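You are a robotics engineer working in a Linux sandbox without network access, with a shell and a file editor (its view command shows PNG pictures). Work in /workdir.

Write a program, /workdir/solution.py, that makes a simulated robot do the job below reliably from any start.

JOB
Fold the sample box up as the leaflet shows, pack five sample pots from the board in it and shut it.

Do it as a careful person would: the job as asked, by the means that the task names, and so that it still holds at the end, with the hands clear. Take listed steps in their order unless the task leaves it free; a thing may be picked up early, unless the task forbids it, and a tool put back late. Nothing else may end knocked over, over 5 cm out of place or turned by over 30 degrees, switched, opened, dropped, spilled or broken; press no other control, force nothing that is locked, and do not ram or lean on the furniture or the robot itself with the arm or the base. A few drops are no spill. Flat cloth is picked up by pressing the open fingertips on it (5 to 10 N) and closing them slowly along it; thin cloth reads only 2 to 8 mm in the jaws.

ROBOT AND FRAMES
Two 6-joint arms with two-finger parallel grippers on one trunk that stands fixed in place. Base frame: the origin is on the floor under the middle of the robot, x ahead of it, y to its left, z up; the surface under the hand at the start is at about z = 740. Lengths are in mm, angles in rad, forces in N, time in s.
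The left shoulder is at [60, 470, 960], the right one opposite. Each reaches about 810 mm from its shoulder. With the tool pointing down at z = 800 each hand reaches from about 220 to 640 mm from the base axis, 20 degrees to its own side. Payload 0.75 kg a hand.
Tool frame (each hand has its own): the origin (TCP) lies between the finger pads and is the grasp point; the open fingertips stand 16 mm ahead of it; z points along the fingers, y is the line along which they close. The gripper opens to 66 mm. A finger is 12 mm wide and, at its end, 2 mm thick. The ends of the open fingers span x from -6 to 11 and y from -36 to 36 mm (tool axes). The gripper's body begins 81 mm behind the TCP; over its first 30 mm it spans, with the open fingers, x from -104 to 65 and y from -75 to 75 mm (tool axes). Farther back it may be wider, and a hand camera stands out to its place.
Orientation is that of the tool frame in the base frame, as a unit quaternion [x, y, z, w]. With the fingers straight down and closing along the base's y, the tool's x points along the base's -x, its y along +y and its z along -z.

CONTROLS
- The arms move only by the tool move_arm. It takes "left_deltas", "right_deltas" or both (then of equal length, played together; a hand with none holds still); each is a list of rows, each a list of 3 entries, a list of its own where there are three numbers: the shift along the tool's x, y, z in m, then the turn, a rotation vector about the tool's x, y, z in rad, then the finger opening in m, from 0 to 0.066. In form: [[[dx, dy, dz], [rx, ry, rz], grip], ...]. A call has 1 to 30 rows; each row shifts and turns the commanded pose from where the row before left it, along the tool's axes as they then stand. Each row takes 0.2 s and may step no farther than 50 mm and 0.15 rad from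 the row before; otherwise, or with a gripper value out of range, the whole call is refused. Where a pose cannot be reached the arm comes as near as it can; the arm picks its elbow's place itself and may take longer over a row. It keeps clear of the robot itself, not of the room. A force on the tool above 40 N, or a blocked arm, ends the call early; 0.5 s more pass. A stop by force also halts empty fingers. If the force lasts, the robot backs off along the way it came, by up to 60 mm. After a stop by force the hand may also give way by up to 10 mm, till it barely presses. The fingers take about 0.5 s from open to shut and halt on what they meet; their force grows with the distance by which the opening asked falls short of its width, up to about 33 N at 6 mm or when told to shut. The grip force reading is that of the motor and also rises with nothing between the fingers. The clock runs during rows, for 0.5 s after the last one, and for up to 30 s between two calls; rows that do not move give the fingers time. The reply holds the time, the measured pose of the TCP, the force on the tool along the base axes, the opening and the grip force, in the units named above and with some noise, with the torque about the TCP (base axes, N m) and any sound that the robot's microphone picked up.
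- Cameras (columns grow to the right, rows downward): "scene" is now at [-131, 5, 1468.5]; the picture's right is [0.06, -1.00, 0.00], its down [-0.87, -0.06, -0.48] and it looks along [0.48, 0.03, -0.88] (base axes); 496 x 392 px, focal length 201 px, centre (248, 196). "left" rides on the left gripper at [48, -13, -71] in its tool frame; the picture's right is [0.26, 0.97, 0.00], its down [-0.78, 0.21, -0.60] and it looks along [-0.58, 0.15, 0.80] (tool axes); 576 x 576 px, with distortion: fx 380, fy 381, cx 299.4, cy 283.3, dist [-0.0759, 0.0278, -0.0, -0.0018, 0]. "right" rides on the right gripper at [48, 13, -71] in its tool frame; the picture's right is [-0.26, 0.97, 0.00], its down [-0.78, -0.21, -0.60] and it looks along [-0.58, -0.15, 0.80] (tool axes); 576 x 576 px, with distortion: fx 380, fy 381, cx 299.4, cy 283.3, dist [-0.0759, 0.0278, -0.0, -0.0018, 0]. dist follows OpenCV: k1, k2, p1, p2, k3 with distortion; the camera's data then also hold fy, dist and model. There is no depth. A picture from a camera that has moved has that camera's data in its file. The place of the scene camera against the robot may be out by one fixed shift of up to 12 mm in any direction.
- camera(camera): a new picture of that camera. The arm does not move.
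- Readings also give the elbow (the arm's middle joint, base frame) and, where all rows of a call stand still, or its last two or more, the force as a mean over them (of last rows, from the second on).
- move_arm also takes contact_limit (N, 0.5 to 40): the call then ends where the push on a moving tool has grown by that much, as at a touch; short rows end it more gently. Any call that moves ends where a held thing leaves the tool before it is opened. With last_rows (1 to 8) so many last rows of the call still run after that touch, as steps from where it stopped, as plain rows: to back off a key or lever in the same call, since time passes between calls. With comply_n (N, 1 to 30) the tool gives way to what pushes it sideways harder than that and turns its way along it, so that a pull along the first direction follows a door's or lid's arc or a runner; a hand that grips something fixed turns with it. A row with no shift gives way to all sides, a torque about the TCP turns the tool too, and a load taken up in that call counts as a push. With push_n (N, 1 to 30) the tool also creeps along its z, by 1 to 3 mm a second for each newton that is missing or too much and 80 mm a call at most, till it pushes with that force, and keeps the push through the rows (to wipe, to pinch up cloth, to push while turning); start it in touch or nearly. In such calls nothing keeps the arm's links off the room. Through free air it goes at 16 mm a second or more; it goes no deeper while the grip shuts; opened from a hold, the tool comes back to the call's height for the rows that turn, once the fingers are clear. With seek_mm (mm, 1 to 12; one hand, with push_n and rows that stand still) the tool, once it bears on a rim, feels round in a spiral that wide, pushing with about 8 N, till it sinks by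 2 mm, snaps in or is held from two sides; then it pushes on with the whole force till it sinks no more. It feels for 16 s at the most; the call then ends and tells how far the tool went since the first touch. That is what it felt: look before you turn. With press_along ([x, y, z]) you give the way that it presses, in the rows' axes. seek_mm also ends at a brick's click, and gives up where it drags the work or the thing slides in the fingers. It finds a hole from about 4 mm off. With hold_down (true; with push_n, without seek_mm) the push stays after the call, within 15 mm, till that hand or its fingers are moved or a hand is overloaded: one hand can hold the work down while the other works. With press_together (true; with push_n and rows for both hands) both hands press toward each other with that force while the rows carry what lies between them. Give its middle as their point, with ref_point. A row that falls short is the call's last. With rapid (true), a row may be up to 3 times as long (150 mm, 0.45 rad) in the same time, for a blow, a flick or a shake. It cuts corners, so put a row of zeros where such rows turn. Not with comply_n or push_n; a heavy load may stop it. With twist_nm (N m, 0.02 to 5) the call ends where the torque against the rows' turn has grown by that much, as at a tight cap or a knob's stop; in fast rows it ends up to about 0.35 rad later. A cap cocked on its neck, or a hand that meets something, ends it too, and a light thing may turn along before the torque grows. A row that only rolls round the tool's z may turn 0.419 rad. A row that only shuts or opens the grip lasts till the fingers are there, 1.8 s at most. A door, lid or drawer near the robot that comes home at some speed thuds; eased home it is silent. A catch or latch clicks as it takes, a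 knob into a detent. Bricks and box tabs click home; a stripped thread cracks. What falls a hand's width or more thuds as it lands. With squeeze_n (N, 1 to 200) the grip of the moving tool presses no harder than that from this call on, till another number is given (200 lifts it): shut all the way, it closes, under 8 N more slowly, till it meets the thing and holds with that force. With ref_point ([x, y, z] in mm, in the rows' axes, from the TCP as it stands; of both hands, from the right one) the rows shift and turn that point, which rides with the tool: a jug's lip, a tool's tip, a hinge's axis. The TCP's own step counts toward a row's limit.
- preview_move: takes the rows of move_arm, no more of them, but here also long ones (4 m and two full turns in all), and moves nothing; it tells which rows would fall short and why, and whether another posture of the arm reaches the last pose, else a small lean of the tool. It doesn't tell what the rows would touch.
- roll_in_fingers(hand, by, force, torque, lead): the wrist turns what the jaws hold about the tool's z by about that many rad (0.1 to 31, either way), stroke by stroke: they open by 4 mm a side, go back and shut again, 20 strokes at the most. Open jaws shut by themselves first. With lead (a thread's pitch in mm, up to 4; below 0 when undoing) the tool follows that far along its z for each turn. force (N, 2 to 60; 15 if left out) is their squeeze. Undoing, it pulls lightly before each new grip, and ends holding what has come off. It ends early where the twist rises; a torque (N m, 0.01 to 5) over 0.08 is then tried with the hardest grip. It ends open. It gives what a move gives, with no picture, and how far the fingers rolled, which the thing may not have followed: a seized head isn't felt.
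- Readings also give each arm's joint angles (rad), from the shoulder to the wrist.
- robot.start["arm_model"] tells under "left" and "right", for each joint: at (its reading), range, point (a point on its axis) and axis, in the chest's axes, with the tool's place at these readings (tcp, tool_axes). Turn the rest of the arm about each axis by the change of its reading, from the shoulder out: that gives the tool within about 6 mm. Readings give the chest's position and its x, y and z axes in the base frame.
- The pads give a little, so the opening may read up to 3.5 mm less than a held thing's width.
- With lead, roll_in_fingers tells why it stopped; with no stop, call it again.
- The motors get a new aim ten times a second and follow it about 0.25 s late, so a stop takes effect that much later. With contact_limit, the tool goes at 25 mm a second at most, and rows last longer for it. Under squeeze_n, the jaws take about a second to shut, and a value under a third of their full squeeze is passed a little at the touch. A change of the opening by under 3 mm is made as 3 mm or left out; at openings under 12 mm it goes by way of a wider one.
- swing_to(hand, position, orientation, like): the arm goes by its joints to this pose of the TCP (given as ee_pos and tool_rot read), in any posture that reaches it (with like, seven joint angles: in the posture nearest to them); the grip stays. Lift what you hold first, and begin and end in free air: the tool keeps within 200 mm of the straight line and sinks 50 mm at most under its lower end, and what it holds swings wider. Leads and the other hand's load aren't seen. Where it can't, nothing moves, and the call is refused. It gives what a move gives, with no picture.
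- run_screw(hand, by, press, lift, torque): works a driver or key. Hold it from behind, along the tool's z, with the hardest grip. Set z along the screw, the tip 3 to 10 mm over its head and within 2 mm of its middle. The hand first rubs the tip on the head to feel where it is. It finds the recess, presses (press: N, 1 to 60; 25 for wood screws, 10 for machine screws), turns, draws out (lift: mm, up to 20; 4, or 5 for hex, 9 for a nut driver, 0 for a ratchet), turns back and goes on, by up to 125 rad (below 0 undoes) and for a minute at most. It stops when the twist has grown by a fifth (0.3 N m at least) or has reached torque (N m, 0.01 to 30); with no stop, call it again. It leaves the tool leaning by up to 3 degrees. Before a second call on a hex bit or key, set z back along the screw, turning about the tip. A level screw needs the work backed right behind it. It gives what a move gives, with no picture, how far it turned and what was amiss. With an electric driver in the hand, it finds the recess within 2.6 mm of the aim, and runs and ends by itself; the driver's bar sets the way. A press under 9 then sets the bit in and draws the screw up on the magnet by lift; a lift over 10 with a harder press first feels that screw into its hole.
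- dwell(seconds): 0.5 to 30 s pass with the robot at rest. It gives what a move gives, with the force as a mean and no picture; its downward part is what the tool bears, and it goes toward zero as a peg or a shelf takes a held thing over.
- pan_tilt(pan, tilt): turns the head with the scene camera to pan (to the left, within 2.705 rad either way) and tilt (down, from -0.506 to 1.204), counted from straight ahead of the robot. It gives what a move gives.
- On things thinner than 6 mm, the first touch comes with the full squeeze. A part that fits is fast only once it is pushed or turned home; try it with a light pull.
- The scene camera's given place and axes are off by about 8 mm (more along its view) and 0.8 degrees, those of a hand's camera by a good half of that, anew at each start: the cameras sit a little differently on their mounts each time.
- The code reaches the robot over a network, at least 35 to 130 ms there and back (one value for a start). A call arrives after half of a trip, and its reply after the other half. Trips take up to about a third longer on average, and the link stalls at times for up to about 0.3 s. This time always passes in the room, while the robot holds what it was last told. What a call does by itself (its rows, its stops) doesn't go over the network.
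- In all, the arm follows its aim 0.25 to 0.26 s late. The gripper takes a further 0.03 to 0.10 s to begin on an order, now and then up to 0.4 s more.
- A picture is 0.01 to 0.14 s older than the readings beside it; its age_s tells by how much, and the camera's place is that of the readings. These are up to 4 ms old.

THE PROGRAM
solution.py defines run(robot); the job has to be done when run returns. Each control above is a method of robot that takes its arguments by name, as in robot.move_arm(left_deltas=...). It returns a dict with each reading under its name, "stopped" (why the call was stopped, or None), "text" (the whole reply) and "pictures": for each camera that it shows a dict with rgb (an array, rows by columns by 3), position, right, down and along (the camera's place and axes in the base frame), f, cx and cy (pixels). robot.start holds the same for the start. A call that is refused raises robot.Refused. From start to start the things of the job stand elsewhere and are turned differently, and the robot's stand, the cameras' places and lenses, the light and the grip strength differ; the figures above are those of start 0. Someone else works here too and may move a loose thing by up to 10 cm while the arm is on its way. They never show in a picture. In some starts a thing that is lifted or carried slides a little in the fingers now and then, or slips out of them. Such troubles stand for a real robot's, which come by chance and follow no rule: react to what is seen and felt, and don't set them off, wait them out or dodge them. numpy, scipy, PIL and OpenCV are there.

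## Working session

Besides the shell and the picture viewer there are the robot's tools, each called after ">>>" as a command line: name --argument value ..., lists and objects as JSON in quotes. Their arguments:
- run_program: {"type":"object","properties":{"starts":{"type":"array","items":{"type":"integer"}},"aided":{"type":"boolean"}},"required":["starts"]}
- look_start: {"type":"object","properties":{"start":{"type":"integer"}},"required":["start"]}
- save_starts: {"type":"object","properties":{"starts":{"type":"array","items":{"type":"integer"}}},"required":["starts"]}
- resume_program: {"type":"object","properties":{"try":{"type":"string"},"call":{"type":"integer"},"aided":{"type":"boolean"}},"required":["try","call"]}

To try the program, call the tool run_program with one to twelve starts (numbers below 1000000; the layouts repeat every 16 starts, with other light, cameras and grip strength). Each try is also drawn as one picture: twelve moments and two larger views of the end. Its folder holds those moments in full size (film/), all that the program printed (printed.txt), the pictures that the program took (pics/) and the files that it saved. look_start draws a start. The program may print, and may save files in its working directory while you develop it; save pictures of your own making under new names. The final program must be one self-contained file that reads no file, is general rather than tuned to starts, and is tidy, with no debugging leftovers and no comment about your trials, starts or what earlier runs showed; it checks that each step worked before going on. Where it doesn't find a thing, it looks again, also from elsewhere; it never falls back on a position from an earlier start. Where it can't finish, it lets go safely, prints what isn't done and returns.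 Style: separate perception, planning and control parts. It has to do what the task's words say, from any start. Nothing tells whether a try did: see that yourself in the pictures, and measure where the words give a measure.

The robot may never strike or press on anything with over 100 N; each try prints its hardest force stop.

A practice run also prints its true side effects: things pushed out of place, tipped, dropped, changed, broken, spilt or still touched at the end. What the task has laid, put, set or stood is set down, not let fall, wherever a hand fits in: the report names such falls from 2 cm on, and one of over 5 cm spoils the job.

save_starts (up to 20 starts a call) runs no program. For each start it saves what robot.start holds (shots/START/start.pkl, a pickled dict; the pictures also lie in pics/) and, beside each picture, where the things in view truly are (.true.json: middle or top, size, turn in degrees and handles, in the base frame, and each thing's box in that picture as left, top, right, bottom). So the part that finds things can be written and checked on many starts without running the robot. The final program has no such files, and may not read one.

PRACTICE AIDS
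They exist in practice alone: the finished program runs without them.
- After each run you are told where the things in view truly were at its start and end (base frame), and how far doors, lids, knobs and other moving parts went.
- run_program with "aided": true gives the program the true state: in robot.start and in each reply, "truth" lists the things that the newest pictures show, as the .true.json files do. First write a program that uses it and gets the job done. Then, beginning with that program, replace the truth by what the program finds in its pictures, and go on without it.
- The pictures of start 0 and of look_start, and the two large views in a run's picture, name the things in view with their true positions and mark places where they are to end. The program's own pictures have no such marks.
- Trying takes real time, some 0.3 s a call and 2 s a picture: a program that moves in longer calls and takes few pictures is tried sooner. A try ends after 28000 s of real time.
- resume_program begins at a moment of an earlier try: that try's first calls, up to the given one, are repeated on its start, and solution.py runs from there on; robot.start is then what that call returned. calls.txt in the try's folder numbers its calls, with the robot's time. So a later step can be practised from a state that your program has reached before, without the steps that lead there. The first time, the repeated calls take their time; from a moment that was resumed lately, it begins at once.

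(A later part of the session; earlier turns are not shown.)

```bash
cd /workdir && sed -n 1,400p src/e_job.py
```

```text
# ======================================================================================================================
# The job: looking after the world
# ======================================================================================================================

WELL_SEEN, SEEN, MOVED = 0.6, 0.45, 15.0


class Astray(Trouble):
    """A thing is not where it was; nothing has been touched."""


class Bench:
    """Keeps the picture of the world up to date, and moves the hands about in it."""

    def __init__(self, robot):
        self.rig, self.world, self.false_alarm = Rig(robot), None, False

    def travel(self, hand, joints, grip, laden=False):
        rig = self.rig
        rig.regain_step(hand)
        route = plan_travel(hand, rig.joints(hand), joints, max(grip, rig.gap(hand)), self.world, rig.balls(OTHER[hand]), laden)
        if not rig.follow_joints(hand, route, grip, carrying=laden):
            raise Trouble(f'the {hand} arm was stopped on its way: {rig.reading["stopped"]}')

    def park(self, hand):
        if np.abs(self.rig.joints(hand) - park_joints(hand))[:3].max() > 0.1:
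            self.travel(hand, park_joints(hand), self.rig.servo[hand].grip)

    def reach(self, hand, stroke, laden=False):
        """Travels to where a stroke begins."""
        joints = solve_arm(hand, stroke.tcp[0] - self.rig.calibration[hand].shift, stroke.rot[0])
        self.travel(hand, joints, stroke.grip[0], laden)

    def withdraw(self, hand):
        """Wherever a hand is at work, it opens a little and draws back along its fingers."""
        rig = self.rig
        now, gap = rig.pose(hand), rig.gap(hand)
        if now.tip[0, 2] < TABLE_Z + 180 and now.rot[0, 2, 2] < 0:
            gaps = np.minimum(gap + np.array([3, 6, 10, 14, 18]), FULL_GAP)
            opened = replace(now[[0] * 5], gap=gaps, grip=gaps).shifted(vectors(0, 0, [0, 1, 2, 3, 4]))
            away = opened + opened.onward(80 * unit(Z - now.rot[0, :, 2]), 12)
            rig.follow(hand, away[:max(1, np.argmin(np.r_[rig.within_reach(hand, away), False]))])

    def view(self, hand, points, distance, taken=()):
        rig = self.rig
        joints = plan_view(hand, rig.calibration[hand].seat, points, distance, self.world, rig.balls(OTHER[hand]),
                           rig.joints(hand), taken)
        if joints is None:
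            raise Trouble(f'the {hand} camera cannot be brought over the place')
        self.travel(hand, joints, FULL_GAP)
        return rig.picture(hand)

    def survey(self):
        """Finds all things, and calibrates arms and cameras on the flat blank, which must lie still meanwhile."""
        rig = self.rig
        for hand in HANDS:
            rig.regain_step(hand)
            rig.follow_joints(hand, park_joints(hand)[None], FULL_GAP)
        for pan in (None, None, 0.25, -0.2, 0.0):
            if pan is not None:
                rig.call('pan_tilt', pan=pan, tilt=1.05)
            rig.forget_calibration()
            scene = rig.picture('scene')
            blank = find_blank(scene)
            self.world = blank and find_world(scene, blank.box)
            if self.world and self.calibrate_on(blank, scene):
                scene = rig.picture('scene')
                box, share = fit_box(scene, blank.box, ())
                self.note('survey', share, apart(box, blank.box))
                self.world = find_world(scene, blank.box)
                if self.world and share > SEEN and apart(box, blank.box) < 5:
                    return
        raise Trouble('the blank and the board are not to be found')

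    def calibrate_on(self, blank, scene):
        views = [scene]
        for hand in HANDS:
            taken = []
            for distance in (330, 260, 260, 300):
                view = self.view(hand, blank.box.rim(50), distance, taken)
                if not taken:
                    find_mount(view)
                taken.append(view)
                if match_view(view, blank, self.world.fixtures()) > WELL_SEEN:
                    views.append(view)
                    calibrate(views, blank)
            self.park(hand)
            self.note('views', len(views))
            if sum(view.camera == hand for view in views) < 3:
                return False
        return True

    def sight(self, view, reach=0, sweep=0, in_doubt=(), held=()):
        screens = [*self.world.screens(), *held]
        if reach:
            return find_box(view, self.world.box, screens, reach, sweep, in_doubt)
        return fit_box(view, self.world.box, screens)

    def look(self, in_doubt=()):
        """Finds the box anew, and the angles of the panels in doubt; gives the last view and the box as seen in it."""
        hand = min(HANDS, key=lambda hand: np.linalg.norm(SHOULDER[hand] - self.world.box.frame.origin))
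        taken, sights = [], []
        self.park(OTHER[hand])
        while len(sights) < (3 if in_doubt else 1):
            missed = len(taken) - len(sights)
            if missed > 3:
                raise Trouble('the box is not to be seen as it should be')
            if missed % 2 and not sights:
                self.park(hand)
                box, share = self.sight(self.rig.picture('scene'), 130 * (missed + 1) / 2, 60 * missed, in_doubt)
                self.world = self.world.at(box.place) if share > SEEN else self.world
            taken.append(self.view(hand, self.world.box.rim(50), 350, taken))
            box, share = self.sight(taken[-1], 54, 24, in_doubt)
            if share > WELL_SEEN - 0.04 * missed:
                sights.append((taken[-1], box))
                self.world = self.world.at(box.place)
        self.world = self.world.bent(find_angles(sights, self.world.screens(), in_doubt))
        return sights[-1]

    def take_stock(self, false_pots=()):
        """Finds the pots anew: in the box, then in the scene, then with the hands' cameras from all over the table."""
        def add(view, middle, reach):
            for x, y, _ in find_pots(view, middle, reach, CARD * 2, 0.5):
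                known = [*self.world.pots, *false_pots]
                if (len(self.world.pots) + len(self.world.packed) < POT_COUNT and self.world.may_stand(x, y)
                        and all(np.hypot(x - other[0], y - other[1]) > POT_RADIUS for other in known)):
                    self.world.pots.append(self.world.foot(x, y))

        view, frame = self.look()[0], self.world.box.frame
        packed = [frame.into(foot)[:2] for foot in find_pots(view, frame.origin[:2], (100, 100), CARD) if self.world.in_box(foot)]
        self.world = replace(self.world, pots=[], packed=packed)
        for hand in HANDS:
            self.park(hand)
        scene = self.rig.picture('scene')
        self.world.board = refind_board(scene, self.world.board)
        add(scene, *SEARCHED)
        for x, y in [self.world.board[:2], frame.origin[:2], *grid((330, 560), (-200, 50, 300, 520))]:
            if len(self.world.pots) + len(self.world.packed) >= POT_COUNT:
                break
            hand = 'left' if y > 0 else 'right'
            self.park(OTHER[hand])
            add(self.view(hand, vectors(*(grid((-90, 90), (-90, 90)) + (x, y)).T, TABLE_Z), 350), (x, y), (190, 190))
        self.note('stock', len(self.world.pots), len(self.world.packed))


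# ======================================================================================================================
# The job: the steps
# ======================================================================================================================

SETTING_TIME, ONE_CARD, HEMMED, JAMMED, POT_HELD = 6.0, (1.0, 5.0), (2.4, 4.4), 22.0, (32.0, 46.0)


class Hands(Bench):
    """Does single steps as they were planned, and feels whether they work."""

    def placed(self, plan):
        frame = self.world.box.frame @ plan.way.frame
        return {name: stroke.placed(frame) for name, stroke in plan.way.strokes.items()}

    def confirm(self, hand, held=()):
        """From where the hand is, and past what it holds, sees that the box is still there, and just where."""
        view = self.rig.picture(hand)
        box, share = self.sight(view, held=held)
        if share < WELL_SEEN:
            box, share = max((box, share), self.sight(view, 40, 16, held=held), key=lambda found: found[1])
        excused, self.false_alarm = self.false_alarm, False
        if share >= SEEN and apart(box, self.world.box) < 2 * MOVED:
            self.world = self.world.at(box.place)
        elif not excused:
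            raise Astray('the box is not where it was')

    def begin(self, plan):
        """Brings the hands to their work, and gives the strokes for where the box is then seen to be."""
        rig, other = self.rig, OTHER[plan.hand]
        self.park(other)
        self.reach(plan.hand, self.placed(plan)['descend'])
        if plan.hold:
            self.reach(other, plan.hold.shifted(70 * Z))
        self.confirm(plan.hand)
        if plan.hold:
            rig.move(other, plan.hold.shifted(70 * Z).onward(-58 * Z, 20))
            rig.press(other, plan.hold, 20)
        return self.placed(plan)

    def let_go(self, plan):
        if plan.hold:
            self.rig.move(OTHER[plan.hand], plan.hold + plan.hold.onward(70 * Z, 15))
            self.park(OTHER[plan.hand])

    def expect(self, hand, least, most, complaint):
        self.note(complaint[:14], self.rig.gap(hand))
        if not least <= self.rig.gap(hand) <= most:
            raise Trouble(complaint)

    def level(self, plan, strokes):
        """Seats one fingertip after the other; gives the strokes, turned by as much as the hand was out of level."""
        rig, hand = self.rig, plan.hand
        axis = (self.world.box.frame @ plan.way.frame).rot[:, 1]
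        rig.move(hand, strokes['descend'])
        for _ in range(3):
            rig.press(hand, strokes['outer seat'], SEAT_PUSH)
            bias = -rig.touch(hand, strokes['inner seat']) / SEAT_LEVER
            self.note('seat', np.degrees(bias))
            strokes = {name: stroke.turned(from_rotvec(bias * axis)) for name, stroke in strokes.items()}
            if abs(np.degrees(bias)) < SEAT_ROCK / 2:
                return strokes
        raise Trouble('the fingers do not come to stand level')

    def pump(self, hand, pinch, rock, ease, squeeze):
        """One lift of a flap; tells whether its edge stayed on the finger."""
        self.rig.move(hand, pinch, squeeze_n=squeeze)
        pinched = self.rig.gap(hand)
        self.rig.move(hand, rock)
        self.rig.wait(1.5)
        held = self.rig.gap(hand) > rock.grip[-1] + 2.5
        self.note('rock', pinched - pinch.gap[-1], self.rig.gap(hand) - rock.gap[-1])
        self.rig.move(hand, ease)
        return held

    def prise(self, plan, strokes, angle):
        """Lifts a flap off the table, from the angle that it has."""
        lower = from_rotvec(np.radians(-0.5) * (self.world.box.frame @ plan.way.frame).rot[:, 1])
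        for number in range(np.searchsorted([*FLAP_LIFTS[1:], FLAP_LIFTS[-1] + 14], angle + 3), len(FLAP_LIFTS)):
            pinch, rock, ease = (strokes[f'{name} {number}'] for name in ('pinch', 'rock', 'ease'))
            if not (self.pump(plan.hand, pinch, rock, ease, 12 if number else 16) or number
                    or self.pump(plan.hand, pinch.turned(lower), rock.turned(lower), ease, 18)):
                raise Trouble('the edge keeps slipping off the finger')

    def fold_flap(self, plan, step):
        rig, hand = self.rig, plan.hand
        strokes = self.level(plan, self.begin(plan))
        self.prise(plan, strokes, self.world.box.angles[step.panels[0]])
        rig.move(hand, strokes['fork'])
        rig.move(hand, strokes['shut'], squeeze_n=25)
        self.expect(hand, *ONE_CARD, 'the flap is not between the fingers')
        rig.move(hand, strokes['fold'])
        rig.wait(SETTING_TIME)
        self.expect(hand, *ONE_CARD, 'the flap has left the fingers')
        rig.move(hand, strokes['return'])
        if 'crease' in strokes:
            rig.move(hand, strokes['part'])
            rig.press(hand, strokes['anchor'], 18)
            rig.move(hand, strokes['crease'], squeeze_n=25)
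            rig.wait(SETTING_TIME)
            self.note('peak')
        rig.move(hand, strokes['leave'])

    def fold_hem(self, plan, step):
        rig, hand = self.rig, plan.hand
        strokes = self.begin(plan)
        rig.move(hand, strokes['descend'])
        rig.press(hand, strokes['anchor'], 18)
        rig.move(hand, strokes['close'], squeeze_n=15)
        self.expect(hand, 9, JAMMED, 'the fingers do not close in on the wall top')
        rig.move(hand, strokes['first hem'])
        self.note('first hem', rig.gap(hand))
        rig.move(hand, strokes['draw'], squeeze_n=30)
        rig.wait(2)
        self.note('drawn', rig.gap(hand))
        for turns in range(1, 5):
            rig.move(hand, strokes['ease'] + strokes['shut'])
            self.note('shut', rig.gap(hand))
            rig.move(hand, strokes['hem'])
            rig.wait(3)
            gap = rig.gap(hand)
            self.note('hem', gap)
            if turns > 1 and gap < HEMMED[1]:
                break
        rig.move(hand, strokes['ease'] + strokes['leave'])
        if gap < HEMMED[0]:
            raise Trouble('the wall top has not come along')

    def fold_ear(self, plan, step):
        rig, hand = self.rig, plan.hand
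        strokes = self.begin(plan)
        first = int(np.searchsorted([end - 25 for _, _, end, _ in EAR_SWEEPS[:-1]], self.world.box.angles[step.panels[0]]))
        for sweep in range(first, len(EAR_SWEEPS)):
            if sweep == first:
                rig.move(hand, strokes[f'anchor {sweep}'][[0] * 3].shifted(vectors(0, 0, [75, 45, 15])))
            rig.press(hand, strokes[f'anchor {sweep}'], 16)
            rig.move(hand, strokes[f'sweep {sweep}'], squeeze_n=20)
            rig.wait(SETTING_TIME / (len(EAR_SWEEPS) - sweep))
            self.expect(hand, ONE_CARD[0], JAMMED, 'the ear has not come along')
            rig.move(hand, strokes[f'return {sweep}'])

    def fold_wall(self, plan, step):
        rig, hand = self.rig, plan.hand
        strokes = self.begin(plan)
        rig.move(hand, strokes['descend'] + strokes['hold'], squeeze_n=25)
        self.expect(hand, *ONE_CARD, 'the wall is not between the fingers')
        rig.move(hand, strokes['leave'])

    def fold_front(self, plan, step):
        rig, hand = self.rig, plan.hand
        strokes = self.level(plan, self.begin(plan))
        self.prise(plan, strokes, self.world.box.angles['front wall'])
        rig.move(hand, strokes['stand'])
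        rig.wait(SETTING_TIME)
        self.note('stood')
        rig.move(hand, strokes['rear'])
        clicks = rig.clicks
        rig.move(hand, strokes['roll'], squeeze_n=200)
        self.note('rolled')
        rig.move(hand, strokes['squeeze'])
        self.note('squeezed', rig.gap(hand))
        for shears in range(1, 7):
            rig.move(hand, strokes['shear'])
            self.note('sheared', rig.gap(hand))
            rig.move(hand, strokes['regrip'])
            if shears > 2 and rig.clicks > clicks + 1:
                break
        rig.move(hand, strokes['leave'])
        self.let_go(plan)
        if rig.clicks == clicks:
            raise Trouble('the tabs have not clicked')

    def fold_back(self, plan, step):
        rig, hand = self.rig, plan.hand
        strokes = self.begin(plan)
        rig.move(hand, strokes['descend'] + strokes['hold'], squeeze_n=12)
        self.expect(hand, *ONE_CARD, 'the wing is not between the fingers')
        rig.move(hand, strokes['rise'])
        rig.wait(SETTING_TIME)
        self.expect(hand, *ONE_CARD, 'the wing has left the fingers')
        rig.move(hand, strokes['sink'] + strokes['leave'])
        self.let_go(plan)

    def fold_lid(self, plan, step):
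        rig, back, front = self.rig, plan.hand, plan.partner.hand
        tucking = self.begin(plan.partner)
        self.reach(back, self.placed(plan)['descend'])
        self.confirm(back)
        sweeping = self.placed(plan)
        rig.move(front, tucking['descend'])
        rig.move(back, sweeping['descend'] + sweeping['sweep'])
        self.note('swept')
        for name in ('take', 'push', 'tuck', 'slip', 'press'):
            rig.move(front, tucking[name])
            self.note(name, rig.force(front) @ self.world.box.frame.rot)
        rig.wait(SETTING_TIME)
        rig.move(front, tucking['leave'])
        rig.move(back, sweeping['leave'])
        rig.wait(SETTING_TIME)

    def slide(self, plan, places):
        """Takes hold of the box and moves it through these places."""
        rig, hand = self.rig, plan.hand
        strokes = self.begin(plan)
        home = self.world.box.frame.inverse()
        rig.move(hand, strokes['descend'])
        if plan.way.touching:
            rig.move(hand, strokes['hold'], squeeze_n=25)
            self.expect(hand, *ONE_CARD, 'the wall is not between the fingers')
            held = strokes['hold'][-1].shifted(2 * Z)
        else:
            rig.press(hand, strokes['hold'], 12)
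            held = strokes['hold']
        path = [held.placed(on_table(place) @ home) for place in places[1:]]
        path = sum(path[1:], path[0])
        if not plan.way.touching:
            path = path.pushing(6 * unit(np.diff(path.tip, axis=0, prepend=held.tip)) - 12 * Z)
        self.world = self.world.at(places[len(places) // 2])
        rig.move(hand, path)
        self.world = self.world.at(places[-1])
        rig.move(hand, self.placed(plan)['leave'])

    def spot_pot(self, hand, foot):
        """Where the pot truly stands that is expected at this foot, or None."""
        seen = find_pots(self.rig.picture(hand), foot[:2], (24, 24), foot[2] - TABLE_Z)
        return seen[0] if seen else None

    def pick(self, plan):
        rig, hand = self.rig, plan.hand
        self.park(OTHER[hand])
        self.reach(hand, plan.pick.shifted(plan.start + HOVER * Z))
        foot = self.spot_pot(hand, plan.start)
        if foot is None:
            raise Astray('a pot is not where it was')
        self.note('pot', foot - plan.start)
        self.world = self.world.without(plan.start)
        pick = plan.pick.shifted(foot)
        rig.move(hand, pick.shifted(HOVER * Z).onward(-HOVER * Z, 20))
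        rig.move(hand, replace(pick, grip=np.zeros(1))[[0] * 5], squeeze_n=15)
        self.expect(hand, *POT_HELD, 'the pot is not between the fingers')
        return foot

    def set_down(self, hand, pose):
        """Lowers the held pot from above, till the hand has this pose, and lets go of it."""
        held = replace(pose, grip=np.zeros(1))
        self.rig.move(hand, held.shifted(HOVER * Z).onward((8 - HOVER) * Z, 18) + held.shifted(8 * Z).onward(-10 * Z, 3.5), carrying=True)
        self.rig.move(hand, pose[[0] * 3] + pose.onward(HOVER * Z, 20))

    def carry(self, plan):
        """A pot that cannot be taken to its goal is put back."""
        rig, hand, box = self.rig, plan.hand, self.world.box
        home, goal = plan.pick.shifted(self.pick(plan)), plan.goal
        try:
            rig.move(hand, replace(home, grip=np.zeros(1)).onward(HOVER * Z, 16), carrying=True)
```

```bash
cd /workdir && sed -n 401,560p src/e_job.py; cat dev/h.py dev/full.py dev/x9.py dev/x10.py dev/x11.py; cat o.sh
```

```text
            self.reach(hand, replace(plan.place, grip=np.zeros(1)).shifted(goal + HOVER * Z), laden=True)
            if self.world.in_box(goal):
                self.confirm(hand, [pot_solid(goal + HOVER * Z, 4)])
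                goal = self.world.box.frame.out(box.frame.into(goal))
            self.expect(hand, *POT_HELD, 'the pot has slipped')
        except Trouble:
            rig.wait(1)
            if rig.gap(hand) > POT_HELD[0]:
                self.reach(hand, replace(home, grip=np.zeros(1)).shifted(HOVER * Z), laden=True)
                self.set_down(hand, home)
            raise
        self.set_down(hand, plan.place.shifted(goal))
        foot = self.spot_pot(hand, goal)
        if foot is None:
            raise Trouble('the pot does not stand where it was put')
        self.note('stands', foot - goal)
        if self.world.in_box(foot):
            self.world.packed.append(self.world.box.frame.into(foot)[:2])
        else:
            self.world.pots.append(foot)


# ======================================================================================================================
# The job: order, checks and second tries
# ======================================================================================================================

MOST_TROUBLES = 25


class Job(Hands):
    def __init__(self, robot):
        super().__init__(robot)
        self.done, self.spent, self.troubles = set(), [], 0

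    def work(self):
        self.survey()
        self.fold(FOLDING, CLOSING)
        self.pack()
        self.fold(CLOSING)

    def left_undone(self):
        steps = [step.name for step in sum(FOLDING, [])] + ['pots'] + [step.name for step in sum(CLOSING, [])]
        return [name for name in steps if name not in self.done]

    def agenda(self, groups):
        return [group for group in ([step for step in group if step.name not in self.done] for group in groups) if group]

    def fold(self, groups, later=()):
        """Works through groups of steps; those of one group may come in any order."""
        while self.agenda(groups):
            plan = step = None
            try:
                plan, step = self.next_step(self.agenda([*groups, *later]))
                self.mark_before(plan, step)
                getattr(self, 'fold_' + step.kind)(plan, step)
                before = self.world.box
                self.world = self.world.bent(step.result)
                _, seen = self.look()
                if not step.holds(seen) or apart(seen, before) > 2 * MOVED:
                    raise Trouble(f'the {step.name} may not have stayed')
            except Trouble as trouble:
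                touched = plan is not None and not isinstance(trouble, Astray)
                if touched:
                    self.spent.append(plan.way)
                self.recover(trouble, step.panels if touched else ())
                if not touched or not step.holds(self.world.box):
                    continue
            self.done.add(step.name)
            self.mark(step.name)

    def pack(self):
        """Packs the pots, where the lid is to be shut if the box can be taken there, and counts them."""
        false_pots, placed = [], False
        while 'pots' not in self.done:
            plan = None
            try:
                self.take_stock(false_pots)
                if len(self.world.packed) >= POT_COUNT:
                    self.done.add('pots')
                elif not placed:
                    placed = True
                    self.move_box(CLOSING)
                self.mark('before pots')
                while len(self.world.packed) < POT_COUNT:
                    plan = plan_packing(self.world)
                    if plan is None:
                        placed = False
                        raise Trouble('no pot is in sight and in reach')
                    self.carry(plan)
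            except Trouble as trouble:
                if plan and str(trouble).startswith('a pot is not'):
                    false_pots = false_pots[-1:] + [plan.start]
                self.recover(trouble)
        self.mark('pots')

    def recover(self, trouble, in_doubt=()):
        """Takes the hands away and finds the box anew; gives up when there has been too much trouble."""
        while True:
            self.note('TROUBLE', str(trouble))
            self.troubles += 1
            if self.troubles > MOST_TROUBLES:
                raise trouble
            try:
                for hand in HANDS:
                    self.withdraw(hand)
                before = self.world.box
                self.look(in_doubt)
                self.false_alarm = isinstance(trouble, Astray) and apart(before, self.world.box) < MOVED / 2
                self.note('found', *[self.world.box.angles[name] for name in in_doubt])
                return
            except Trouble as more:
                trouble = more

    def next_step(self, agenda):
        """A plan for one of the steps that are due, after moving the box if that makes room for it."""
        for least in (GOOD_ROOM, -np.inf):
            plans = [(choose([way for way in step.ways if way not in self.spent] or step.ways, self.world, AMPLE - 5)
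                      or choose(step.ways, self.world), step) for step in agenda[0]]
            plans = [(plan, step) for plan, step in plans if plan and plan.merit >= least]
            if plans:
                return max(plans, key=lambda entry: entry[0].merit)
            self.move_box(agenda)
        raise Trouble(f'the {agenda[0][0].name} cannot be reached')

    def move_box(self, agenda):
        path = plan_station(self.world, agenda)
        self.note('station', *([] if path is None else [path[-1]]))
        while path is not None and len(path) > 1:
            plan, part = plan_slide(self.world, path)
            if not plan:
                return
            self.slide(plan, part)
            self.look()
            if apart(self.world.box, self.world.box.at(part[-1])) > 3 * MOVED:
                raise Trouble('the box has not followed the hand')
            path = path[len(part) - 1:]

    def stand_clear(self):
        for move, hand in itertools.product((self.withdraw, self.park), HANDS) if self.world else ():
            with contextlib.suppress(Trouble):
                move(hand)


def run(robot):
    job = Job(robot)
    try:
        job.work()
    except Trouble as trouble:
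        print(f'Giving up: {trouble}. Not done: {", ".join(job.left_undone())}.')
    finally:
        job.stand_clear()


# ---- development harness ----
import pickle,glob,io,time,os,traceback
np.set_printoptions(precision=1,suppress=True,linewidth=220)
G=globals()
import builtins,sys
OUT=[]
def print(*a,**k):
    OUT.append(' '.join(map(str,a)))
    if LOUD: builtins.print(*a,**k)
LOUD=False
def fail():
    t=traceback.format_exc(limit=-3);OUT.append(t);builtins.print(' | '.join(l.strip() for l in t.split('\n') if l.strip().startswith(('File','<','T','V','I','K','A','N')))[-400:])
class Pk(pickle.Pickler):
    def persistent_id(s,o):
        if isinstance(o,type) and G.get(o.__name__) is o and o.__module__==Trouble.__module__: return o.__name__
        if isinstance(o,Spy): return 'ROBOT'
class Up(pickle.Unpickler):
    robot=None
    def persistent_load(s,n): return s.robot if n=='ROBOT' else G[n]
def dumps(o): f=io.BytesIO();Pk(f).dump(o);return f.getvalue()
def loads(b,robot=None): u=Up(io.BytesIO(b));u.robot=robot;return u.load()
def ab(k): return ''.join(w[0] for w in k.split()).upper() if k!='lid' else 'LID'
class Spy:
    def __init__(s,robot):
        s.r,s.Refused,s.start,s.truth,s.n=robot,robot.Refused,robot.start,{},0;s.log=[];s.take(robot.start)
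    def take(s,r):
        pots=[t for t in r.get('truth') or [] if t['name']=='sample pot' and 'centre' in t]
        if pots: s.truth['pots']=pots
        for t in r.get('truth') or []: s.truth[t['name'].replace('sample box ','')]=t
        s.time=r.get('time',getattr(s,'time',0));s.last=r
    def __getattr__(s,k):
        f=getattr(s.r,k)
        def g(**kw):
            r=f(**kw);s.n+=1;s.take(r)
            s.log.append(f"{s.n} {k} "+' '.join(f"{h[0]} {np.round(r[h+'_ee_pos'],1)} F{np.round(r[h+'_ft_force'])} g{r[h+'_finger_gap']}" for h in HANDS if h+'_deltas' in kw)+f" {len(kw.get('left_deltas',kw.get('right_deltas',[])))}")
            if r.get('stopped') and 'left the tool' not in r['stopped']: print('\n'.join('      '+l for l in s.log[-3:]))
            if r.get('stopped'): print('   STOP',s.n,k,r['stopped'][:90])
            snd=[l for l in r.get('text','').split('\n') if re.search('click|sound|hear|thud|crack|microph',l)]
            if snd: print('   SOUND',s.n,snd,[k for k in r if re.search('sound|hear|mic',k)])
            if 'short' in r.get('text',''): print('   SHORT',s.n,[l for l in r['text'].split('\n') if 'short' in l][0][:160])
            return r
        return g
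    def box(s):
        t=s.truth['sample box'];return Box(*t['centre'][:2],t['yaw'],{n:s.truth.get(n,{}).get('now',0.) for n in list(PANELS)[1:]})
LAST={}
def show(b):
    ch={k:a for k,a in b.angles.items() if abs(a-LAST.get(k,0))>1.5};LAST.update(ch)
    return f"{b.x:.0f},{b.y:.0f},{b.yaw:.0f} "+' '.join(f'{ab(k)}:{a:.0f}' for k,a in ch.items())
class Dev(Job):
    cheat=False;quiet=False;film=()
    def __init__(s,robot,prev=None):
        s.spy=Spy(robot);s.marks={};s.looks=[];s.stage=None;s.extra={}
        if not robot.start.get('time',1)>0: Job.__init__(s,s.spy)
        else:
            for f in sorted(glob.glob('/workdir/runs/*/marks.pkl'))[::-1]:
                s.marks=pickle.load(open(f,'rb'))
                if any(abs(v[0]-robot.start['time'])<.35 for v in s.marks.values()): print(f);break
            else: raise Trouble('no mark')
            s.stage=min(list(s.marks)[::-1],key=lambda k:abs(s.marks[k][0]-robot.start['time']));t,s.spy.n,b=s.marks[s.stage]
            print('resume',s.stage,t,robot.start['time']);st,T=loads(b,s.spy);s.__dict__.update(st);s.spy.truth={**T,**s.spy.truth}
            s.marks={k:v for k,v in s.marks.items() if v[0]<=t}
    def state(s): return {k:v for k,v in s.__dict__.items() if k not in('spy','marks','looks','stage')}
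    def mark(s,name):
        while name in s.marks: name+="'"
        r=s.rig.reading;s.rig.reading={k:v for k,v in r.items() if k!='pictures'}
        s.marks[name]=(s.spy.time,s.spy.n,dumps((s.state(),s.spy.truth)));s.rig.reading=r
        print(f'== {name} call {s.spy.n} t {s.spy.time:.0f}',show(s.spy.box()) if 'sample box' in s.spy.truth else '')
    def do(s,name,f,*a):
        if name in s.marks: return
        f(*a);s.mark(name)
    def note(s,tag,*v):
        if not s.quiet: print('  ',tag,*[x if isinstance(x,str) else np.round(x,1) for x in v],'|',show(s.spy.box()) if 'sample box' in s.spy.truth else '')
    def tip(s,tag,hand,side=0):
        F=s.spy.box().frame;p=s.rig.pose(hand,side);s.note(f'{tag} {hand[0]}',F.into(p.tip[0]),s.rig.force(hand)@F.rot,s.rig.gap(hand))
    def trace(s,tag,hand,stroke,parts=1,**kw):
        for rows in np.array_split(np.arange(len(stroke)),parts):
            part=stroke[rows];s.rig.move(hand,part,**kw);F=s.world.box.frame
            s.note(tag,F.into(part.tip[-1]).round(),'err',(s.rig.locate(hand,part)-part.tip[-1])@F.rot,'F',(s.rig.force(hand)@F.rot).round(),s.rig.gap(hand))
            if s.film: s.spy.camera(camera=hand);print('      ',' '.join(f'{ab(k)} {s.spy.box().frame.into(s.spy.truth[k]["centre"]).round()}' for k in s.film))
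    def sight(s,view,reach=0,sweep=0,in_doubt=(),held=()):
        aided='sample box' in s.spy.truth
        s.looks.append(dumps(dict(n=s.spy.n,world=s.world,reach=reach,in_doubt=in_doubt,truth=s.spy.box() if aided else None,views=[packview(view)])))
        b,share=Job.sight(s,view,reach,sweep,in_doubt,held)
        if aided:
            t=s.spy.box();d=b.place-t.place;d[2]=wrap(d[2])
            print('   fit',s.spy.n,view.camera[0],reach,f'{share:.2f}',d,' '.join(f'{ab(k)}:{a-t.angles[k]:+.0f}' for k,a in b.angles.items() if abs(a-t.angles[k])>6))
        else: print('   fit',s.spy.n,view.camera[0],reach,f'{share:.2f}',b.place)
        return b,share
    def mark_before(s,plan,step):
        print('  plan',step.name,plan.hand,round(plan.merit),plan.way.cost);s.mark('before '+step.name)
    def carry(s,plan):
        print('  carry',plan.hand,plan.start.round(),plan.goal.round(),round(plan.merit),'lean',np.degrees(np.arccos(-plan.pick.rot[0,2,2])).round())
        Job.carry(s,plan);s.mark('pot')
    def work(s):
        if s.world is None: s.survey();s.mark('survey')
        s.fold(FOLDING,CLOSING)
        if 'pots' not in s.done: s.pack()
        s.fold(CLOSING)
    def save(s):
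        open('out.txt','w').write('\n'.join(OUT)+'\n');open('log.txt','w').write('\n'.join(s.spy.log));pickle.dump(s.marks,open('marks.pkl','wb'));pickle.dump(s.looks,open('looks.pkl','wb'))
def packview(v):
    d=dict(v.__dict__);d['tones']=cv2.imencode('.jpg',np.clip(np.exp(v.tones)-10,0,255).round().astype(np.uint8),[1,97,cv2.IMWRITE_JPEG_SAMPLING_FACTOR,cv2.IMWRITE_JPEG_SAMPLING_FACTOR_444])[1];d['blind']=np.packbits(v.blind);return d
def unpackview(d):
    v=View.__new__(View);v.__dict__.update(d);v.tones=np.log(cv2.imdecode(d['tones'],1).astype(np.float32)+10);v.blind=np.unpackbits(d['blind'])[:v.tones[...,0].size].reshape(v.tones.shape[:2])>0;return v
MOST_TROUBLES=6
def run(robot):
    j=Dev(robot);t=time.time()
    try: j.work();j.stand_clear()
    except Exception: fail()
    finally:
        builtins.print(len(j.done),'done',j.troubles,'troubles',j.left_undone()[:1],f'{time.time()-t:.0f}s');j.save()
ALL=[]
def run(robot):
    j=Dev(robot);rig=j.rig;j.quiet=True
    try:
        j.survey();rng=np.random.default_rng(int(abs(j.world.box.x)))
        for name in ('left side','right lid wing','lid flap','right side','left lid wing','inner wall'):
            if name=='inner wall': FLAP_PEAKS[name]=88
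            plan=choose(flap_ways(name),j.world,AMPLE-5)
            if not plan or plan.merit<2: continue
            hand=plan.hand;L=PANELS[name].length
            r0=plan.way.strokes['outer seat'].rot[0];flip=int(np.sign(r0[0,1]));lean=float(np.round(np.degrees(np.arcsin(-r0[1,2]))))
            st0=j.begin(plan);st=j.level(plan,st0);R=st['outer seat'].rot[0]@st0['outer seat'].rot[0].T
            F=j.world.box.frame@plan.way.frame;ax=F.rot[:,1];t0=j.spy.box().frame@plan.way.frame
            def ang(): return round(j.spy.truth[name]['now']+(j.spy.truth['wall top']['now'] if name=='inner wall' else 0),1)
            out=[]
            def trial(c,sq,P=20,behind=5):
                G['TIP_CLEAR']=c;s=pumping(L,(0,),flip,lean,behind)
                now=j.spy.box().frame@plan.way.frame;Fn=F@t0.inverse()@now;x0=now.origin
                pinch,rock=(s[k].pushing(-P*Z).placed(Fn).turned(R) for k in ('pinch 0','rock 0'));rock=rock[:12];g0=pinch.gap[-1]
                try:
                    rig.move(hand,pinch[[0,0]].pushing(0).shifted(4*Z)+pinch[[0,0]].pushing(-8*Z)+pinch,squeeze_n=sq);g1=rig.gap(hand)-g0;f=np.linalg.norm(rig.force(hand))
                    rig.move(hand,rock);g2=rig.gap(hand)-g0;an=ang()
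                    rig.move(hand,replace(rock[[10,8,6]],grip=np.array([g0-9,g0+3,66.])).pushing(LIGHT_PUSH)+pinch[[0,0]].pushing(0).shifted(4*Z))
                except Trouble:
                    g1=g2=an=f=-99;rig.move(hand,pinch[[0,0]].pushing(0).shifted(4*Z)+pinch[[0,0]].pushing(0).shifted(40*Z));rig.regain_step(hand)
                out.append((c,sq,P,g1,g2,an,f,(F.rot.T@((j.spy.box().frame@plan.way.frame).origin-x0))[0]))
            T=[(.4,11),(.4,14),(.4,17),(1.,14),(1.,17),(.4,14,16),(.4,17,16),(-.1,14,17)]
            for k in rng.permutation(len(T)): trial(*T[k])
            ALL.extend((name,)+o for o in out)
            print('##',name,hand,flip,lean,'rest',ang())
            for o in sorted(out,key=lambda o:(o[2],o[1],-o[0])): print('   c %4.1f sq %d P %d gap %5.1f %5.1f ang %4.1f F %2.0f moved %4.1f'%o)
            now=rig.pose(hand);rig.move(hand,now.onward(70*Z,20));j.look()
    except Exception: fail()
    finally: j.save();pickle.dump(ALL,open('all.pkl','wb'))
MOST_TROUBLES=2
def run(robot):
    j=Dev(robot)
    try:
        if j.world is None: j.survey();j.mark('survey')
        j.fold(FOLDING[2:4]);j.stand_clear()
    except Exception: fail()
    finally: j.save()
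def run(robot):
    j=Dev(robot);rig=j.rig
    try:
        plan=choose(hem_ways(),j.world,AMPLE-5);hand=plan.hand;st=j.begin(plan);F=j.world.box.frame@plan.way.frame;t0=j.spy.box().frame@plan.way.frame
        r0=plan.way.strokes['anchor'].rot[0];flip=int(np.sign(r0[0,1]));lean=float(np.round(np.degrees(np.arcsin(-r0[1,2]))))
        def Fn(): return F@t0.inverse()@j.spy.box().frame@plan.way.frame
        def log(tag):
            b=j.spy.box();now=b.frame@plan.way.frame
            print(f"  {tag:6s} gap {rig.gap(hand):4.1f} WT {b.angles['wall top']:3.0f} IW {b.angles['inner wall']:3.0f} box {t0.into(now.origin)[0]:4.1f} in",Fn().into(rig.pose(hand,flip).tip[0])[[0,2]],'out',Fn().into(rig.pose(hand,-flip).tip[0])[[0,2]],'F',(rig.force(hand)@F.rot).round(),rig.reading[hand+'_grip_force'])
        def A(xa,tilts,gaps,grips,P,fr=None): return Stroke.of_tip(vectors(xa,0,CARD),hand_rot(0,tilts,lean,flip),gaps,flip,grips,-P*Z).placed(fr or F)
        rig.move(hand,st['descend'])
        XA=11;w=XA+8.2;P=20
        rig.press(hand,A(XA,3,66,66,0),18);log('anchor')
        gaps=np.r_[ramp(66,w,5),[w]*3]
        rig.move(hand,A(XA,np.interp(gaps,[w,40],[-6,1]),gaps,np.where(gaps>w,gaps,w-3),P),squeeze_n=30);log('close')
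        t=-6
        for k,t1 in enumerate((0,6,12,18,24,32,40)):
            g=max(w-3-3*((k+1)*2//3+0),0) if k<6 else 0
            rig.move(hand,A(XA,ramp(t,t1,3),max(g+3,7),g,P));t=t1;log(f't{t1} g{g:.0f}')
        rig.move(hand,A(XA,np.linspace(40,-6,9),np.linspace(9,21,9),np.linspace(12,24,9),10));log('ease')
    except Exception: fail()
    finally: j.save()
#!/bin/bash
cd /workdir; n=$(ls runs | tail -1 | cut -c1-3); for d in runs/${n}_*; do echo "## $d"; sed -n '/^resume/,$p;' $d/out.txt | grep . -q && sed -n '/^resume/,$p' $d/out.txt | cut -c1-${W:-170} || cut -c1-${W:-170} $d/out.txt; done | grep -v "${X:-^$}"
```

```bash
cd /workdir && ls -la --time-style=full-iso dev | awk '{print $6,substr($7,1,5),$9}' | sort | tr '\n' ';'; echo; for d in $(ls runs | cut -c1-3 | uniq); do f=$(ls -d runs/${d}_* | head -1); n=$(ls -d runs/${d}_* | wc -l); echo -n "$d($n,$(date -r $f +%d.%H:%M),$(cat $f/printed.txt $f/out.txt 2>/dev/null | grep -c 'WT')) "; done; echo; ls runs/030_*; df -h /workdir | tail -1
```

```text
  ;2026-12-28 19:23 e1.py;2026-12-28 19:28 e3.py;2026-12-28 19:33 e2.py;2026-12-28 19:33 lib0.py;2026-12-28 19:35 e4.py;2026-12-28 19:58 e5.py;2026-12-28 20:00 e6.py;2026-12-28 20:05 e7.py;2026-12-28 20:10 e8.py;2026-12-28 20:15 e9.py;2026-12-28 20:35 lib1.py;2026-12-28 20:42 ab.py;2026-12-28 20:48 e10.py;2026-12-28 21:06 collect.py;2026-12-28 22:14 x1.py;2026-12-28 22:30 x2.py;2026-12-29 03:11 x4.py;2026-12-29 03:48 x3.py;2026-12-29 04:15 x5.py;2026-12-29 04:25 x6.py;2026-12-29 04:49 full.py;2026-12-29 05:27 x7.py;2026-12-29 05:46 ..;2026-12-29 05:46 x8.py;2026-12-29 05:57 h.py;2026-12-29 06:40 x9.py;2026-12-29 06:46 x10.py;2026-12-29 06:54 .;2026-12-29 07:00 x11.py;
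002(1,29.01:28,0) 003(1,29.01:28,0) 004(1,29.01:28,0) 005(1,29.01:28,0) 006(1,29.01:28,0) 007(1,29.01:28,0) 008(1,29.01:28,0) 009(1,29.01:28,0) 010(1,29.01:28,0) 011(1,29.01:28,0) 012(1,29.01:28,0) 013(1,29.01:28,0) 014(1,29.01:28,0) 015(1,29.01:28,0) 016(1,29.01:28,0) 017(1,29.01:28,0) 018(1,29.01:28,0) 019(1,29.01:28,0) 020(1,29.01:28,0) 021(1,29.01:28,0) 022(1,29.01:28,0) 023(1,29.01:28,0) 024(3,29.01:28,0) 025(12,29.01:28,0) 026(1,29.01:28,0) 027(1,29.01:28,0) 028(1,29.01:28,0) 029(1,29.01:28,6) 030(1,29.01:28,0) 031(1,29.01:28,0) 032(1,29.01:28,0) 033(1,29.01:28,2) 034(1,29.01:28,0) 035(1,29.01:29,0) 036(1,29.01:29,4) 037(1,29.01:29,0) 038(1,29.01:29,14) 039(1,29.01:29,3) 040(1,29.01:29,3) 041(1,29.01:29,3) 042(1,29.01:29,9) 043(1,29.01:29,5) 044(1,29.01:29,0) 045(1,29.01:29,11) 046(1,29.01:29,5) 047(3,29.01:29,0) 048(1,29.01:29,9) 049(1,29.01:51,8) 050(1,29.02:05,14) 051(1,29.02:10,5) 052(1,29.02:14,3) 053(1,29.02:16,14) 054(1,29.02:20,3) 055(1,29.02:24,15) 056(1,29.02:31,20) 057(1,29.02:34,0) 058(1,29.02:39,9) 059(1,29.02:44,13) 060(1,29.02:46,3) 061(1,29.02:48,4) 062(1,29.02:54,26) 063(1,29.02:59,12) 064(1,29.03:02,12) 065(1,29.03:05,5) 066(1,29.03:07,7) 067(1,29.03:10,6) 068(1,29.03:11,1) 069(1,29.03:12,4) 070(1,29.03:18,0) 071(1,29.03:23,1) 072(1,29.03:30,1) 073(1,29.03:46,1) 074(1,29.03:52,1) 075(1,29.03:57,1) 076(1,29.04:00,1) 077(1,29.04:04,1) 078(1,29.04:08,1) 079(1,29.04:12,1) 080(1,29.04:14,1) 081(1,29.04:18,2) 082(1,29.04:21,0) 083(1,29.04:23,0) 084(1,29.04:24,0) 085(1,29.04:26,1) 086(4,29.05:13,29) 087(1,29.05:41,2) 088(5,29.05:50,0) 089(6,29.06:02,0) 090(4,29.06:39,0) 091(4,29.06:43,0) 092(5,29.06:51,14) 093(1,29.06:58,15) 094(1,29.07:01,10) 
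calls.txt
film.png
looks.pkl
marks.pkl
printed.txt
solution.py
/dev/vda        252G  2.5G   79G   4% /
```

```bash
cd /workdir && for n in 029 033 036 038 039 040 041 042 043 045 046; do f=$(ls -d runs/${n}_* | head -1); echo "## $n"; cat $f/printed.txt $f/out.txt 2>/dev/null | grep 'WT\|TROUBLE\|SOUND' | cut -c1-130 | head -14; done
```

```text
## 029
   rock 44.1 | [ 432.  182. -124.] RS:11 WT:4 IW:45 LS:72 LFE:69 LBE:72
   fit 173 l [-2.4 -2.5 -0.4] RS:-3 WT:+11 IW:-10
   raise [   0.  -162.    24.5] [   1.3 -167.7   23.8] [ 0.1 -5.5 -1.7] 65.9 | [ 436.  180. -124.] RS:11 WT:4 IW:29 LS:72 LFE:69 L
   raise [  -0.  -132.7   43. ] [   1.2 -134.5   43.4] [-0.3 -7.4  3.7] 65.9 | [ 436.  180. -124.] RS:11 WT:11 IW:72 LS:72 LFE:69 
   raise [ -0.  -98.8  49. ] [  1.1 -99.9  49.4] [ 0.1 -8.5  0.5] 65.9 | [ 437.  180. -124.] RS:11 FW:10 WT:11 IW:107 LS:72 LFE:69
   fit 202 l [-1.8 -3.3 -0.3] FW:+88 WT:+91 IW:+38 LS:+6
## 033
   rock 53.4 50.2 | [ 483.  170. -110.] RS:74 RFE:67 RBE:73 WT:8 IW:13 LS:72 LFE:71 LBE:71
   rock 50.7 49.0 | [ 484.  169. -110.] RS:74 RFE:67 RBE:73 WT:11 IW:31 LS:72 LFE:71 LBE:71
## 036
   fold [-79. -55.   3.] err [11.   2.2  3.9] F [ 1. -9. 34.] 43.8 | 492,301,-63 FW:-4 WT:3 LS:101 LFE:26
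== left front ear call 137 t 355 488,301,-63 FW:0 WT:1 LS:77 LFE:16
   rock 52.2 50.2 | 416,459,153 WT:11 IW:10
   eased | 415,456,153 WT:0 IW:0
## 038
   rock 54.4 48.6 36.7 | 418,453,154 WT:13 IW:30
   eased | 416,452,154 WT:2 IW:10
   rock 49.6 47.7 35.6 | 416,452,154 WT:11 IW:43
   eased | 414,451,154 WT:2 IW:19
   rock 46.4 40.6 33.9 | 413,451,154 WT:8 IW:53
   eased | 410,449,154 WT:1 IW:25
   shut 2.2 | 411,450,154 WT:10 IW:47
   swung | 414,453,154 WT:8 IW:121
   parted | 412,455,154 WT:2 IW:70
   crease [  0. -86.   3.] err [-0.8 -2.8  1.6] F [-0. -1. 22.] 42.2 | 413,456,154 WT:9 IW:105
   crease [  0. -86.   3.] err [ 0.3 -2.1  0.5] F [ 4.  1. 20.] 24.0 | 413,456,154 RFE:77 WT:13 IW:155 LFE:77
== inner wall call 202 t 500 411,453,154 RS:69 RFE:67 WT:5 IW:92 LS:70 LFE:69
   rock 63.0 53.8 48.7 | 411,453,154 RFE:71 FW:41 WT:6
   eased | 409,451,154 RFE:67 FW:18 WT:4
## 039
   station [ 467.3  352.8 -166. ] | 411,453,154 RS:69 RFE:67 RBE:73 WT:5 IW:92 LS:70 LFE:69 LBE:71
   rock 65.3 53.4 48.7 | 472,351,-166 RFE:74 FW:37 WT:7 IW:98 LFE:74
   eased | 472,351,-166 RFE:68 FW:14 WT:4 IW:92 LFE:69
## 040
   station [ 392.1  384.9 -205.7] | 470,349,-166 RS:69 RFE:67 RBE:73 WT:5 IW:92 LS:69 LFE:69 LBE:71
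   rock 64.6 53.8 48.7 | 395,383,154 RFE:71 FW:41 WT:7 IW:94 LFE:72
   eased | 395,383,154 RFE:68 FW:19 WT:4 IW:92 LFE:69
## 041
   seat -2.0 | 396,383,154 RS:69 RFE:67 RBE:73 WT:3 IW:92 LS:69 LFE:69 LBE:71
   rock 62.7 53.8 48.7 | 396,383,154 RFE:72 FW:40 WT:7 IW:95 LFE:72
   eased | 396,383,154 RFE:68 FW:17 WT:4 IW:92 LFE:69
## 042
   seat -2.0 | 395,383,154 RS:69 RFE:67 RBE:73 WT:3 IW:92 LS:69 LFE:69 LBE:71
   rock 64.6 53.4 48.7 | 395,383,154 RFE:71 FW:41 WT:7 IW:94 LFE:71
   eased | 395,383,154 RFE:68 FW:18 WT:4 IW:92 LFE:69
   rear [ -0. -76.  45.] err [-0.  -0.3 -1.4] F [ 0. -3. -2.] 65.9 | 395,383,155 FW:93 WT:3
   roll [ -0. -76.  45.] err [ 1.  -6.3 -0.8] F [ 3. -1.  3.] 52.2 | 395,383,155 RFE:92 FW:85 WT:-3 IW:81 LS:73 LFE:92
   roll [ -0. -76.  45.] err [ 0.  -4.3  6.3] F [ 2. -1. 11.] 48.3 | 395,383,155 WT:-6 IW:88
   roll [ -0. -76.  35.] err [-4.4 -4.5  5.1] F [ 6.  1. 18.] 44.5 | 396,383,154 RFE:87 FW:79 WT:-2 IW:102 LS:80 LFE:87
   waited | 397,383,154 FW:80 WT:1 IW:114 LS:86
== front wall call 278 t 638 394,386,154 RS:75 RFE:76 FW:65 WT:-1 IW:92 LF:3 LS:77
## 043
   seat -2.0 | 396,383,154 RS:69 RFE:67 RBE:73 WT:2 IW:92 LS:69 LFE:69 LBE:71
   rock 65.0 53.4 48.7 | 395,383,154 RFE:70 FW:41 WT:6 IW:94 LFE:70
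   eased | 395,383,154 RFE:68 FW:18 WT:4 IW:92 LFE:69
   rear [  0. -76.  50.] err [ 1.   0.9 -1.7] F [ 4. -3.  1.] 65.9 | 393,384,155 RFE:107 WT:2 LFE:106
   roll [  0. -76.  48.] err [-1.6  0.1  8.8] F [ 4. -0. 17.] 36.2 | 393,384,155 WT:4 IW:73 LS:75
## 045
   rock 52.5 50.9 36.7 | 326,384,173 WT:16 IW:28
   eased | 326,385,173 WT:3 IW:10
   rock 50.6 47.4 35.6 | 326,385,173 WT:11 IW:46
   eased | 326,385,173 WT:2 IW:21
   rock 46.7 40.3 33.9 | 326,385,173 WT:5 IW:59
   eased | 326,381,173 WT:1 IW:29
   shut 1.9 | 327,380,173 WT:9 IW:48
   parted | 325,383,173 WT:1 IW:69
   crease [ -0. -86.   3.] err [-1.2 -0.3  0.7] F [ 2. -1. 24.] 39.0 | 325,385,173 WT:9 IW:107
   crease [ -0. -86.   3.] err [-0.9 -2.5  1.5] F [ 1. -2. 14.] 24.0 | 325,385,173 RFE:81 WT:7 IW:155 LFE:79
== inner wall call 224 t 548 325,383,173 RFE:71 WT:4 IW:92 LS:74 LFE:69
## 046
   seat -2.0 | 325,383,173 RS:80 RFE:71 RBE:71 WT:3 IW:92 LS:74 LFE:69 LBE:70
   rock 61.4 53.8 48.7 | 325,383,173 RFE:73 FW:41 WT:6 IW:97
   eased | 325,383,173 RFE:71 FW:17 WT:4 IW:92
   roll [ -0. -76.  50.] err [-0.9  4.  -0.3] F [ 3. -1.  2.] 54.7 | 325,384,173 RFE:107 WT:2
   roll [ -0. -76.  48.] err [-2.3  2.2  6.5] F [ 3. -2. 21.] 37.1 | 325,384,173 WT:5 LS:76
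```

```bash
cd /workdir && grep -v "fit " runs/089_start1/out.txt | cut -c1-130 | sed -n '1,200p' | grep -n -A48 "before wall top" | head -70; cat runs/092_start0/out.txt | grep -v "fit " | cut -c1-130 | tail -32
```

```text
51:== before wall top call 207 t 546 405,176,-147 
52-   seat 0.3 | 405,176,-147 
53-   rock -2.5 -6.6 | 405,176,-147 WT:22 IW:20
54-   rock -2.9 -3.5 | 406,175,-147 WT:20 IW:37
55-   rock -4.8 -6.6 | 406,176,-147 WT:16 IW:51
56-   rock -6.6 -9.0 | 406,176,-147 IW:61
57-   the fingers do 6.1 | 405,177,-147 WT:19 IW:72
58-   first hem 5.5 | 405,177,-147 WT:41 IW:85
59-   hem 4.6 | 404,179,-147 WT:69 IW:71
60-   hem 4.6 | 403,181,-147 WT:77 IW:62
61-   hem 4.2 | 404,180,-147 WT:87 IW:52
62-== wall top call 252 t 660 405,178,-147 WT:48 IW:46
63-  plan left side upright left 20 0.0
64-== before left side upright call 252 t 660 405,178,-147 
65-   the wall is no 1.7 | 405,177,-147 
66-== left side upright call 261 t 682 404,175,-147 LS:87
67-  plan right side upright left 20 0.0
68-== before right side upright call 261 t 682 404,175,-147 
69-   the wall is no 1.9 | 404,175,-147 RS:80
70-== right side upright call 270 t 703 406,174,-147 RS:86
71-  plan front wall left 16 4.0
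72-== before front wall call 270 t 703 406,174,-147 
73-   seat 0.9 | 406,174,-147 
74-   rock 0.8 -1.8 | 406,174,-147 RFE:90 FW:40 WT:78 IW:41
75-   rock -5.6 -9.6 | 406,174,-147 RFE:87 FW:72 WT:54 IW:47
76-   stood | 406,174,-147 RS:83 RFE:90 FW:87 WT:49 LFE:89
77-   rolled | 406,174,-147 RFE:93 FW:91 WT:75 IW:71 LFE:93
78-   squeezed 8.4 | 406,175,-147 RFE:90 WT:70 IW:110 LFE:90
79-   sheared 8.9 | 406,175,-147 WT:75 IW:105
80-   SOUND 297 ['heard: click, click'] ['heard']
81-   sheared 9.1 | 406,175,-147 RS:89 WT:80 IW:101
82-   sheared 9.1 | 407,175,-147 
83-== front wall call 306 t 800 407,175,-147 WT:78
84-   station [ 599.1  173.2 -281.9] | 407,175,-147 
85-   the wall is no 1.7 | 408,176,-147 
86-  plan right lid wing left 20 0.0
87-== before right lid wing call 318 t 834 599,177,78 
88-   seat 0.1 | 599,177,78 
89-   rock -0.4 -4.5 | 600,180,78 RLW:39
90-   rock -2.6 -2.0 | 600,178,79 RLW:60
91-   the flap is no 1.9 | 599,175,78 RLW:58
92-   the flap has l 1.7 | 600,178,79 RLW:128
93-   peak | 598,177,78 RLW:170
94-== right lid wing call 348 t 916 594,174,78 RLW:101
95-  plan left lid wing left 20 0.0
96-== before left lid wing call 348 t 916 594,174,78 
97-   seat 0.0 | 594,174,78 
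98-   rock 0.7 -12.5 | 593,174,78 LLW:7
99-   rock -7.3 -6.4 | 594,174,78 LLW:47
   the flap has l 2.0 | 378,258,-21 WT:9 IW:69
== inner wall call 97 t 229 378,258,-21 WT:0 IW:38
  plan wall top left 17 0.0
== before wall top call 97 t 229 378,258,-21 
   the fingers do 15.5 | 378,257,-21 WT:10 IW:69
   first hem 8.2 | 379,260,-21 WT:30 IW:93
      104 move_arm l [335.7 139.  759.3] F[-5.  5. 30.] g15.5 13
      105 move_arm l [344.  150.2 762.3] F[ 0. -1. 23.] g8.2 15
      106 move_arm l [343.3 149.7 761.9] F[-2. -0.  2.] g2.0 6
   STOP 106 move_arm stopped in row 1 (left hand): the force on the tool passed its limit at 40 N (the readings
   TROUBLE the left hand was stopped: stopped in row 1 (left hand): the force on the tool passed its limit at 40 N (the readings a
   found 21.0 | 385,287,-21 WT:13 IW:53
  plan wall top left 16 1.875
== before wall top' call 117 t 268 385,287,-21 
   the fingers do 15.5 | 385,285,-21 WT:16 IW:68
   first hem 6.3 | 386,290,-22 IW:103
   drawn 1.7 | 385,290,-22 IW:113
   shut 6.3 | 386,293,-21 IW:72
   hem 1.7 | 386,293,-21 WT:12 IW:118
   shut 5.9 | 386,293,-21 IW:78
   hem 1.7 | 386,293,-21 IW:120
   TROUBLE the wall top has not come along | 386,294,-21 IW:70
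Traceback (most recent call last):
  File "solution.py", line 2478, in recover
    raise trouble
  File "solution.py", line 2431, in fold
    getattr(self, 'fold_' + step.kind)(plan, step)
    ~~~~~~~~~~~~~~~~~~~~~~~~~~~~~~~~~~^^^^^^^^^^^^
  File "solution.py", line 2249, in fold_hem
    raise Trouble('the wall top has not come along')
<run_path>.Trouble: the wall top has not come along
```

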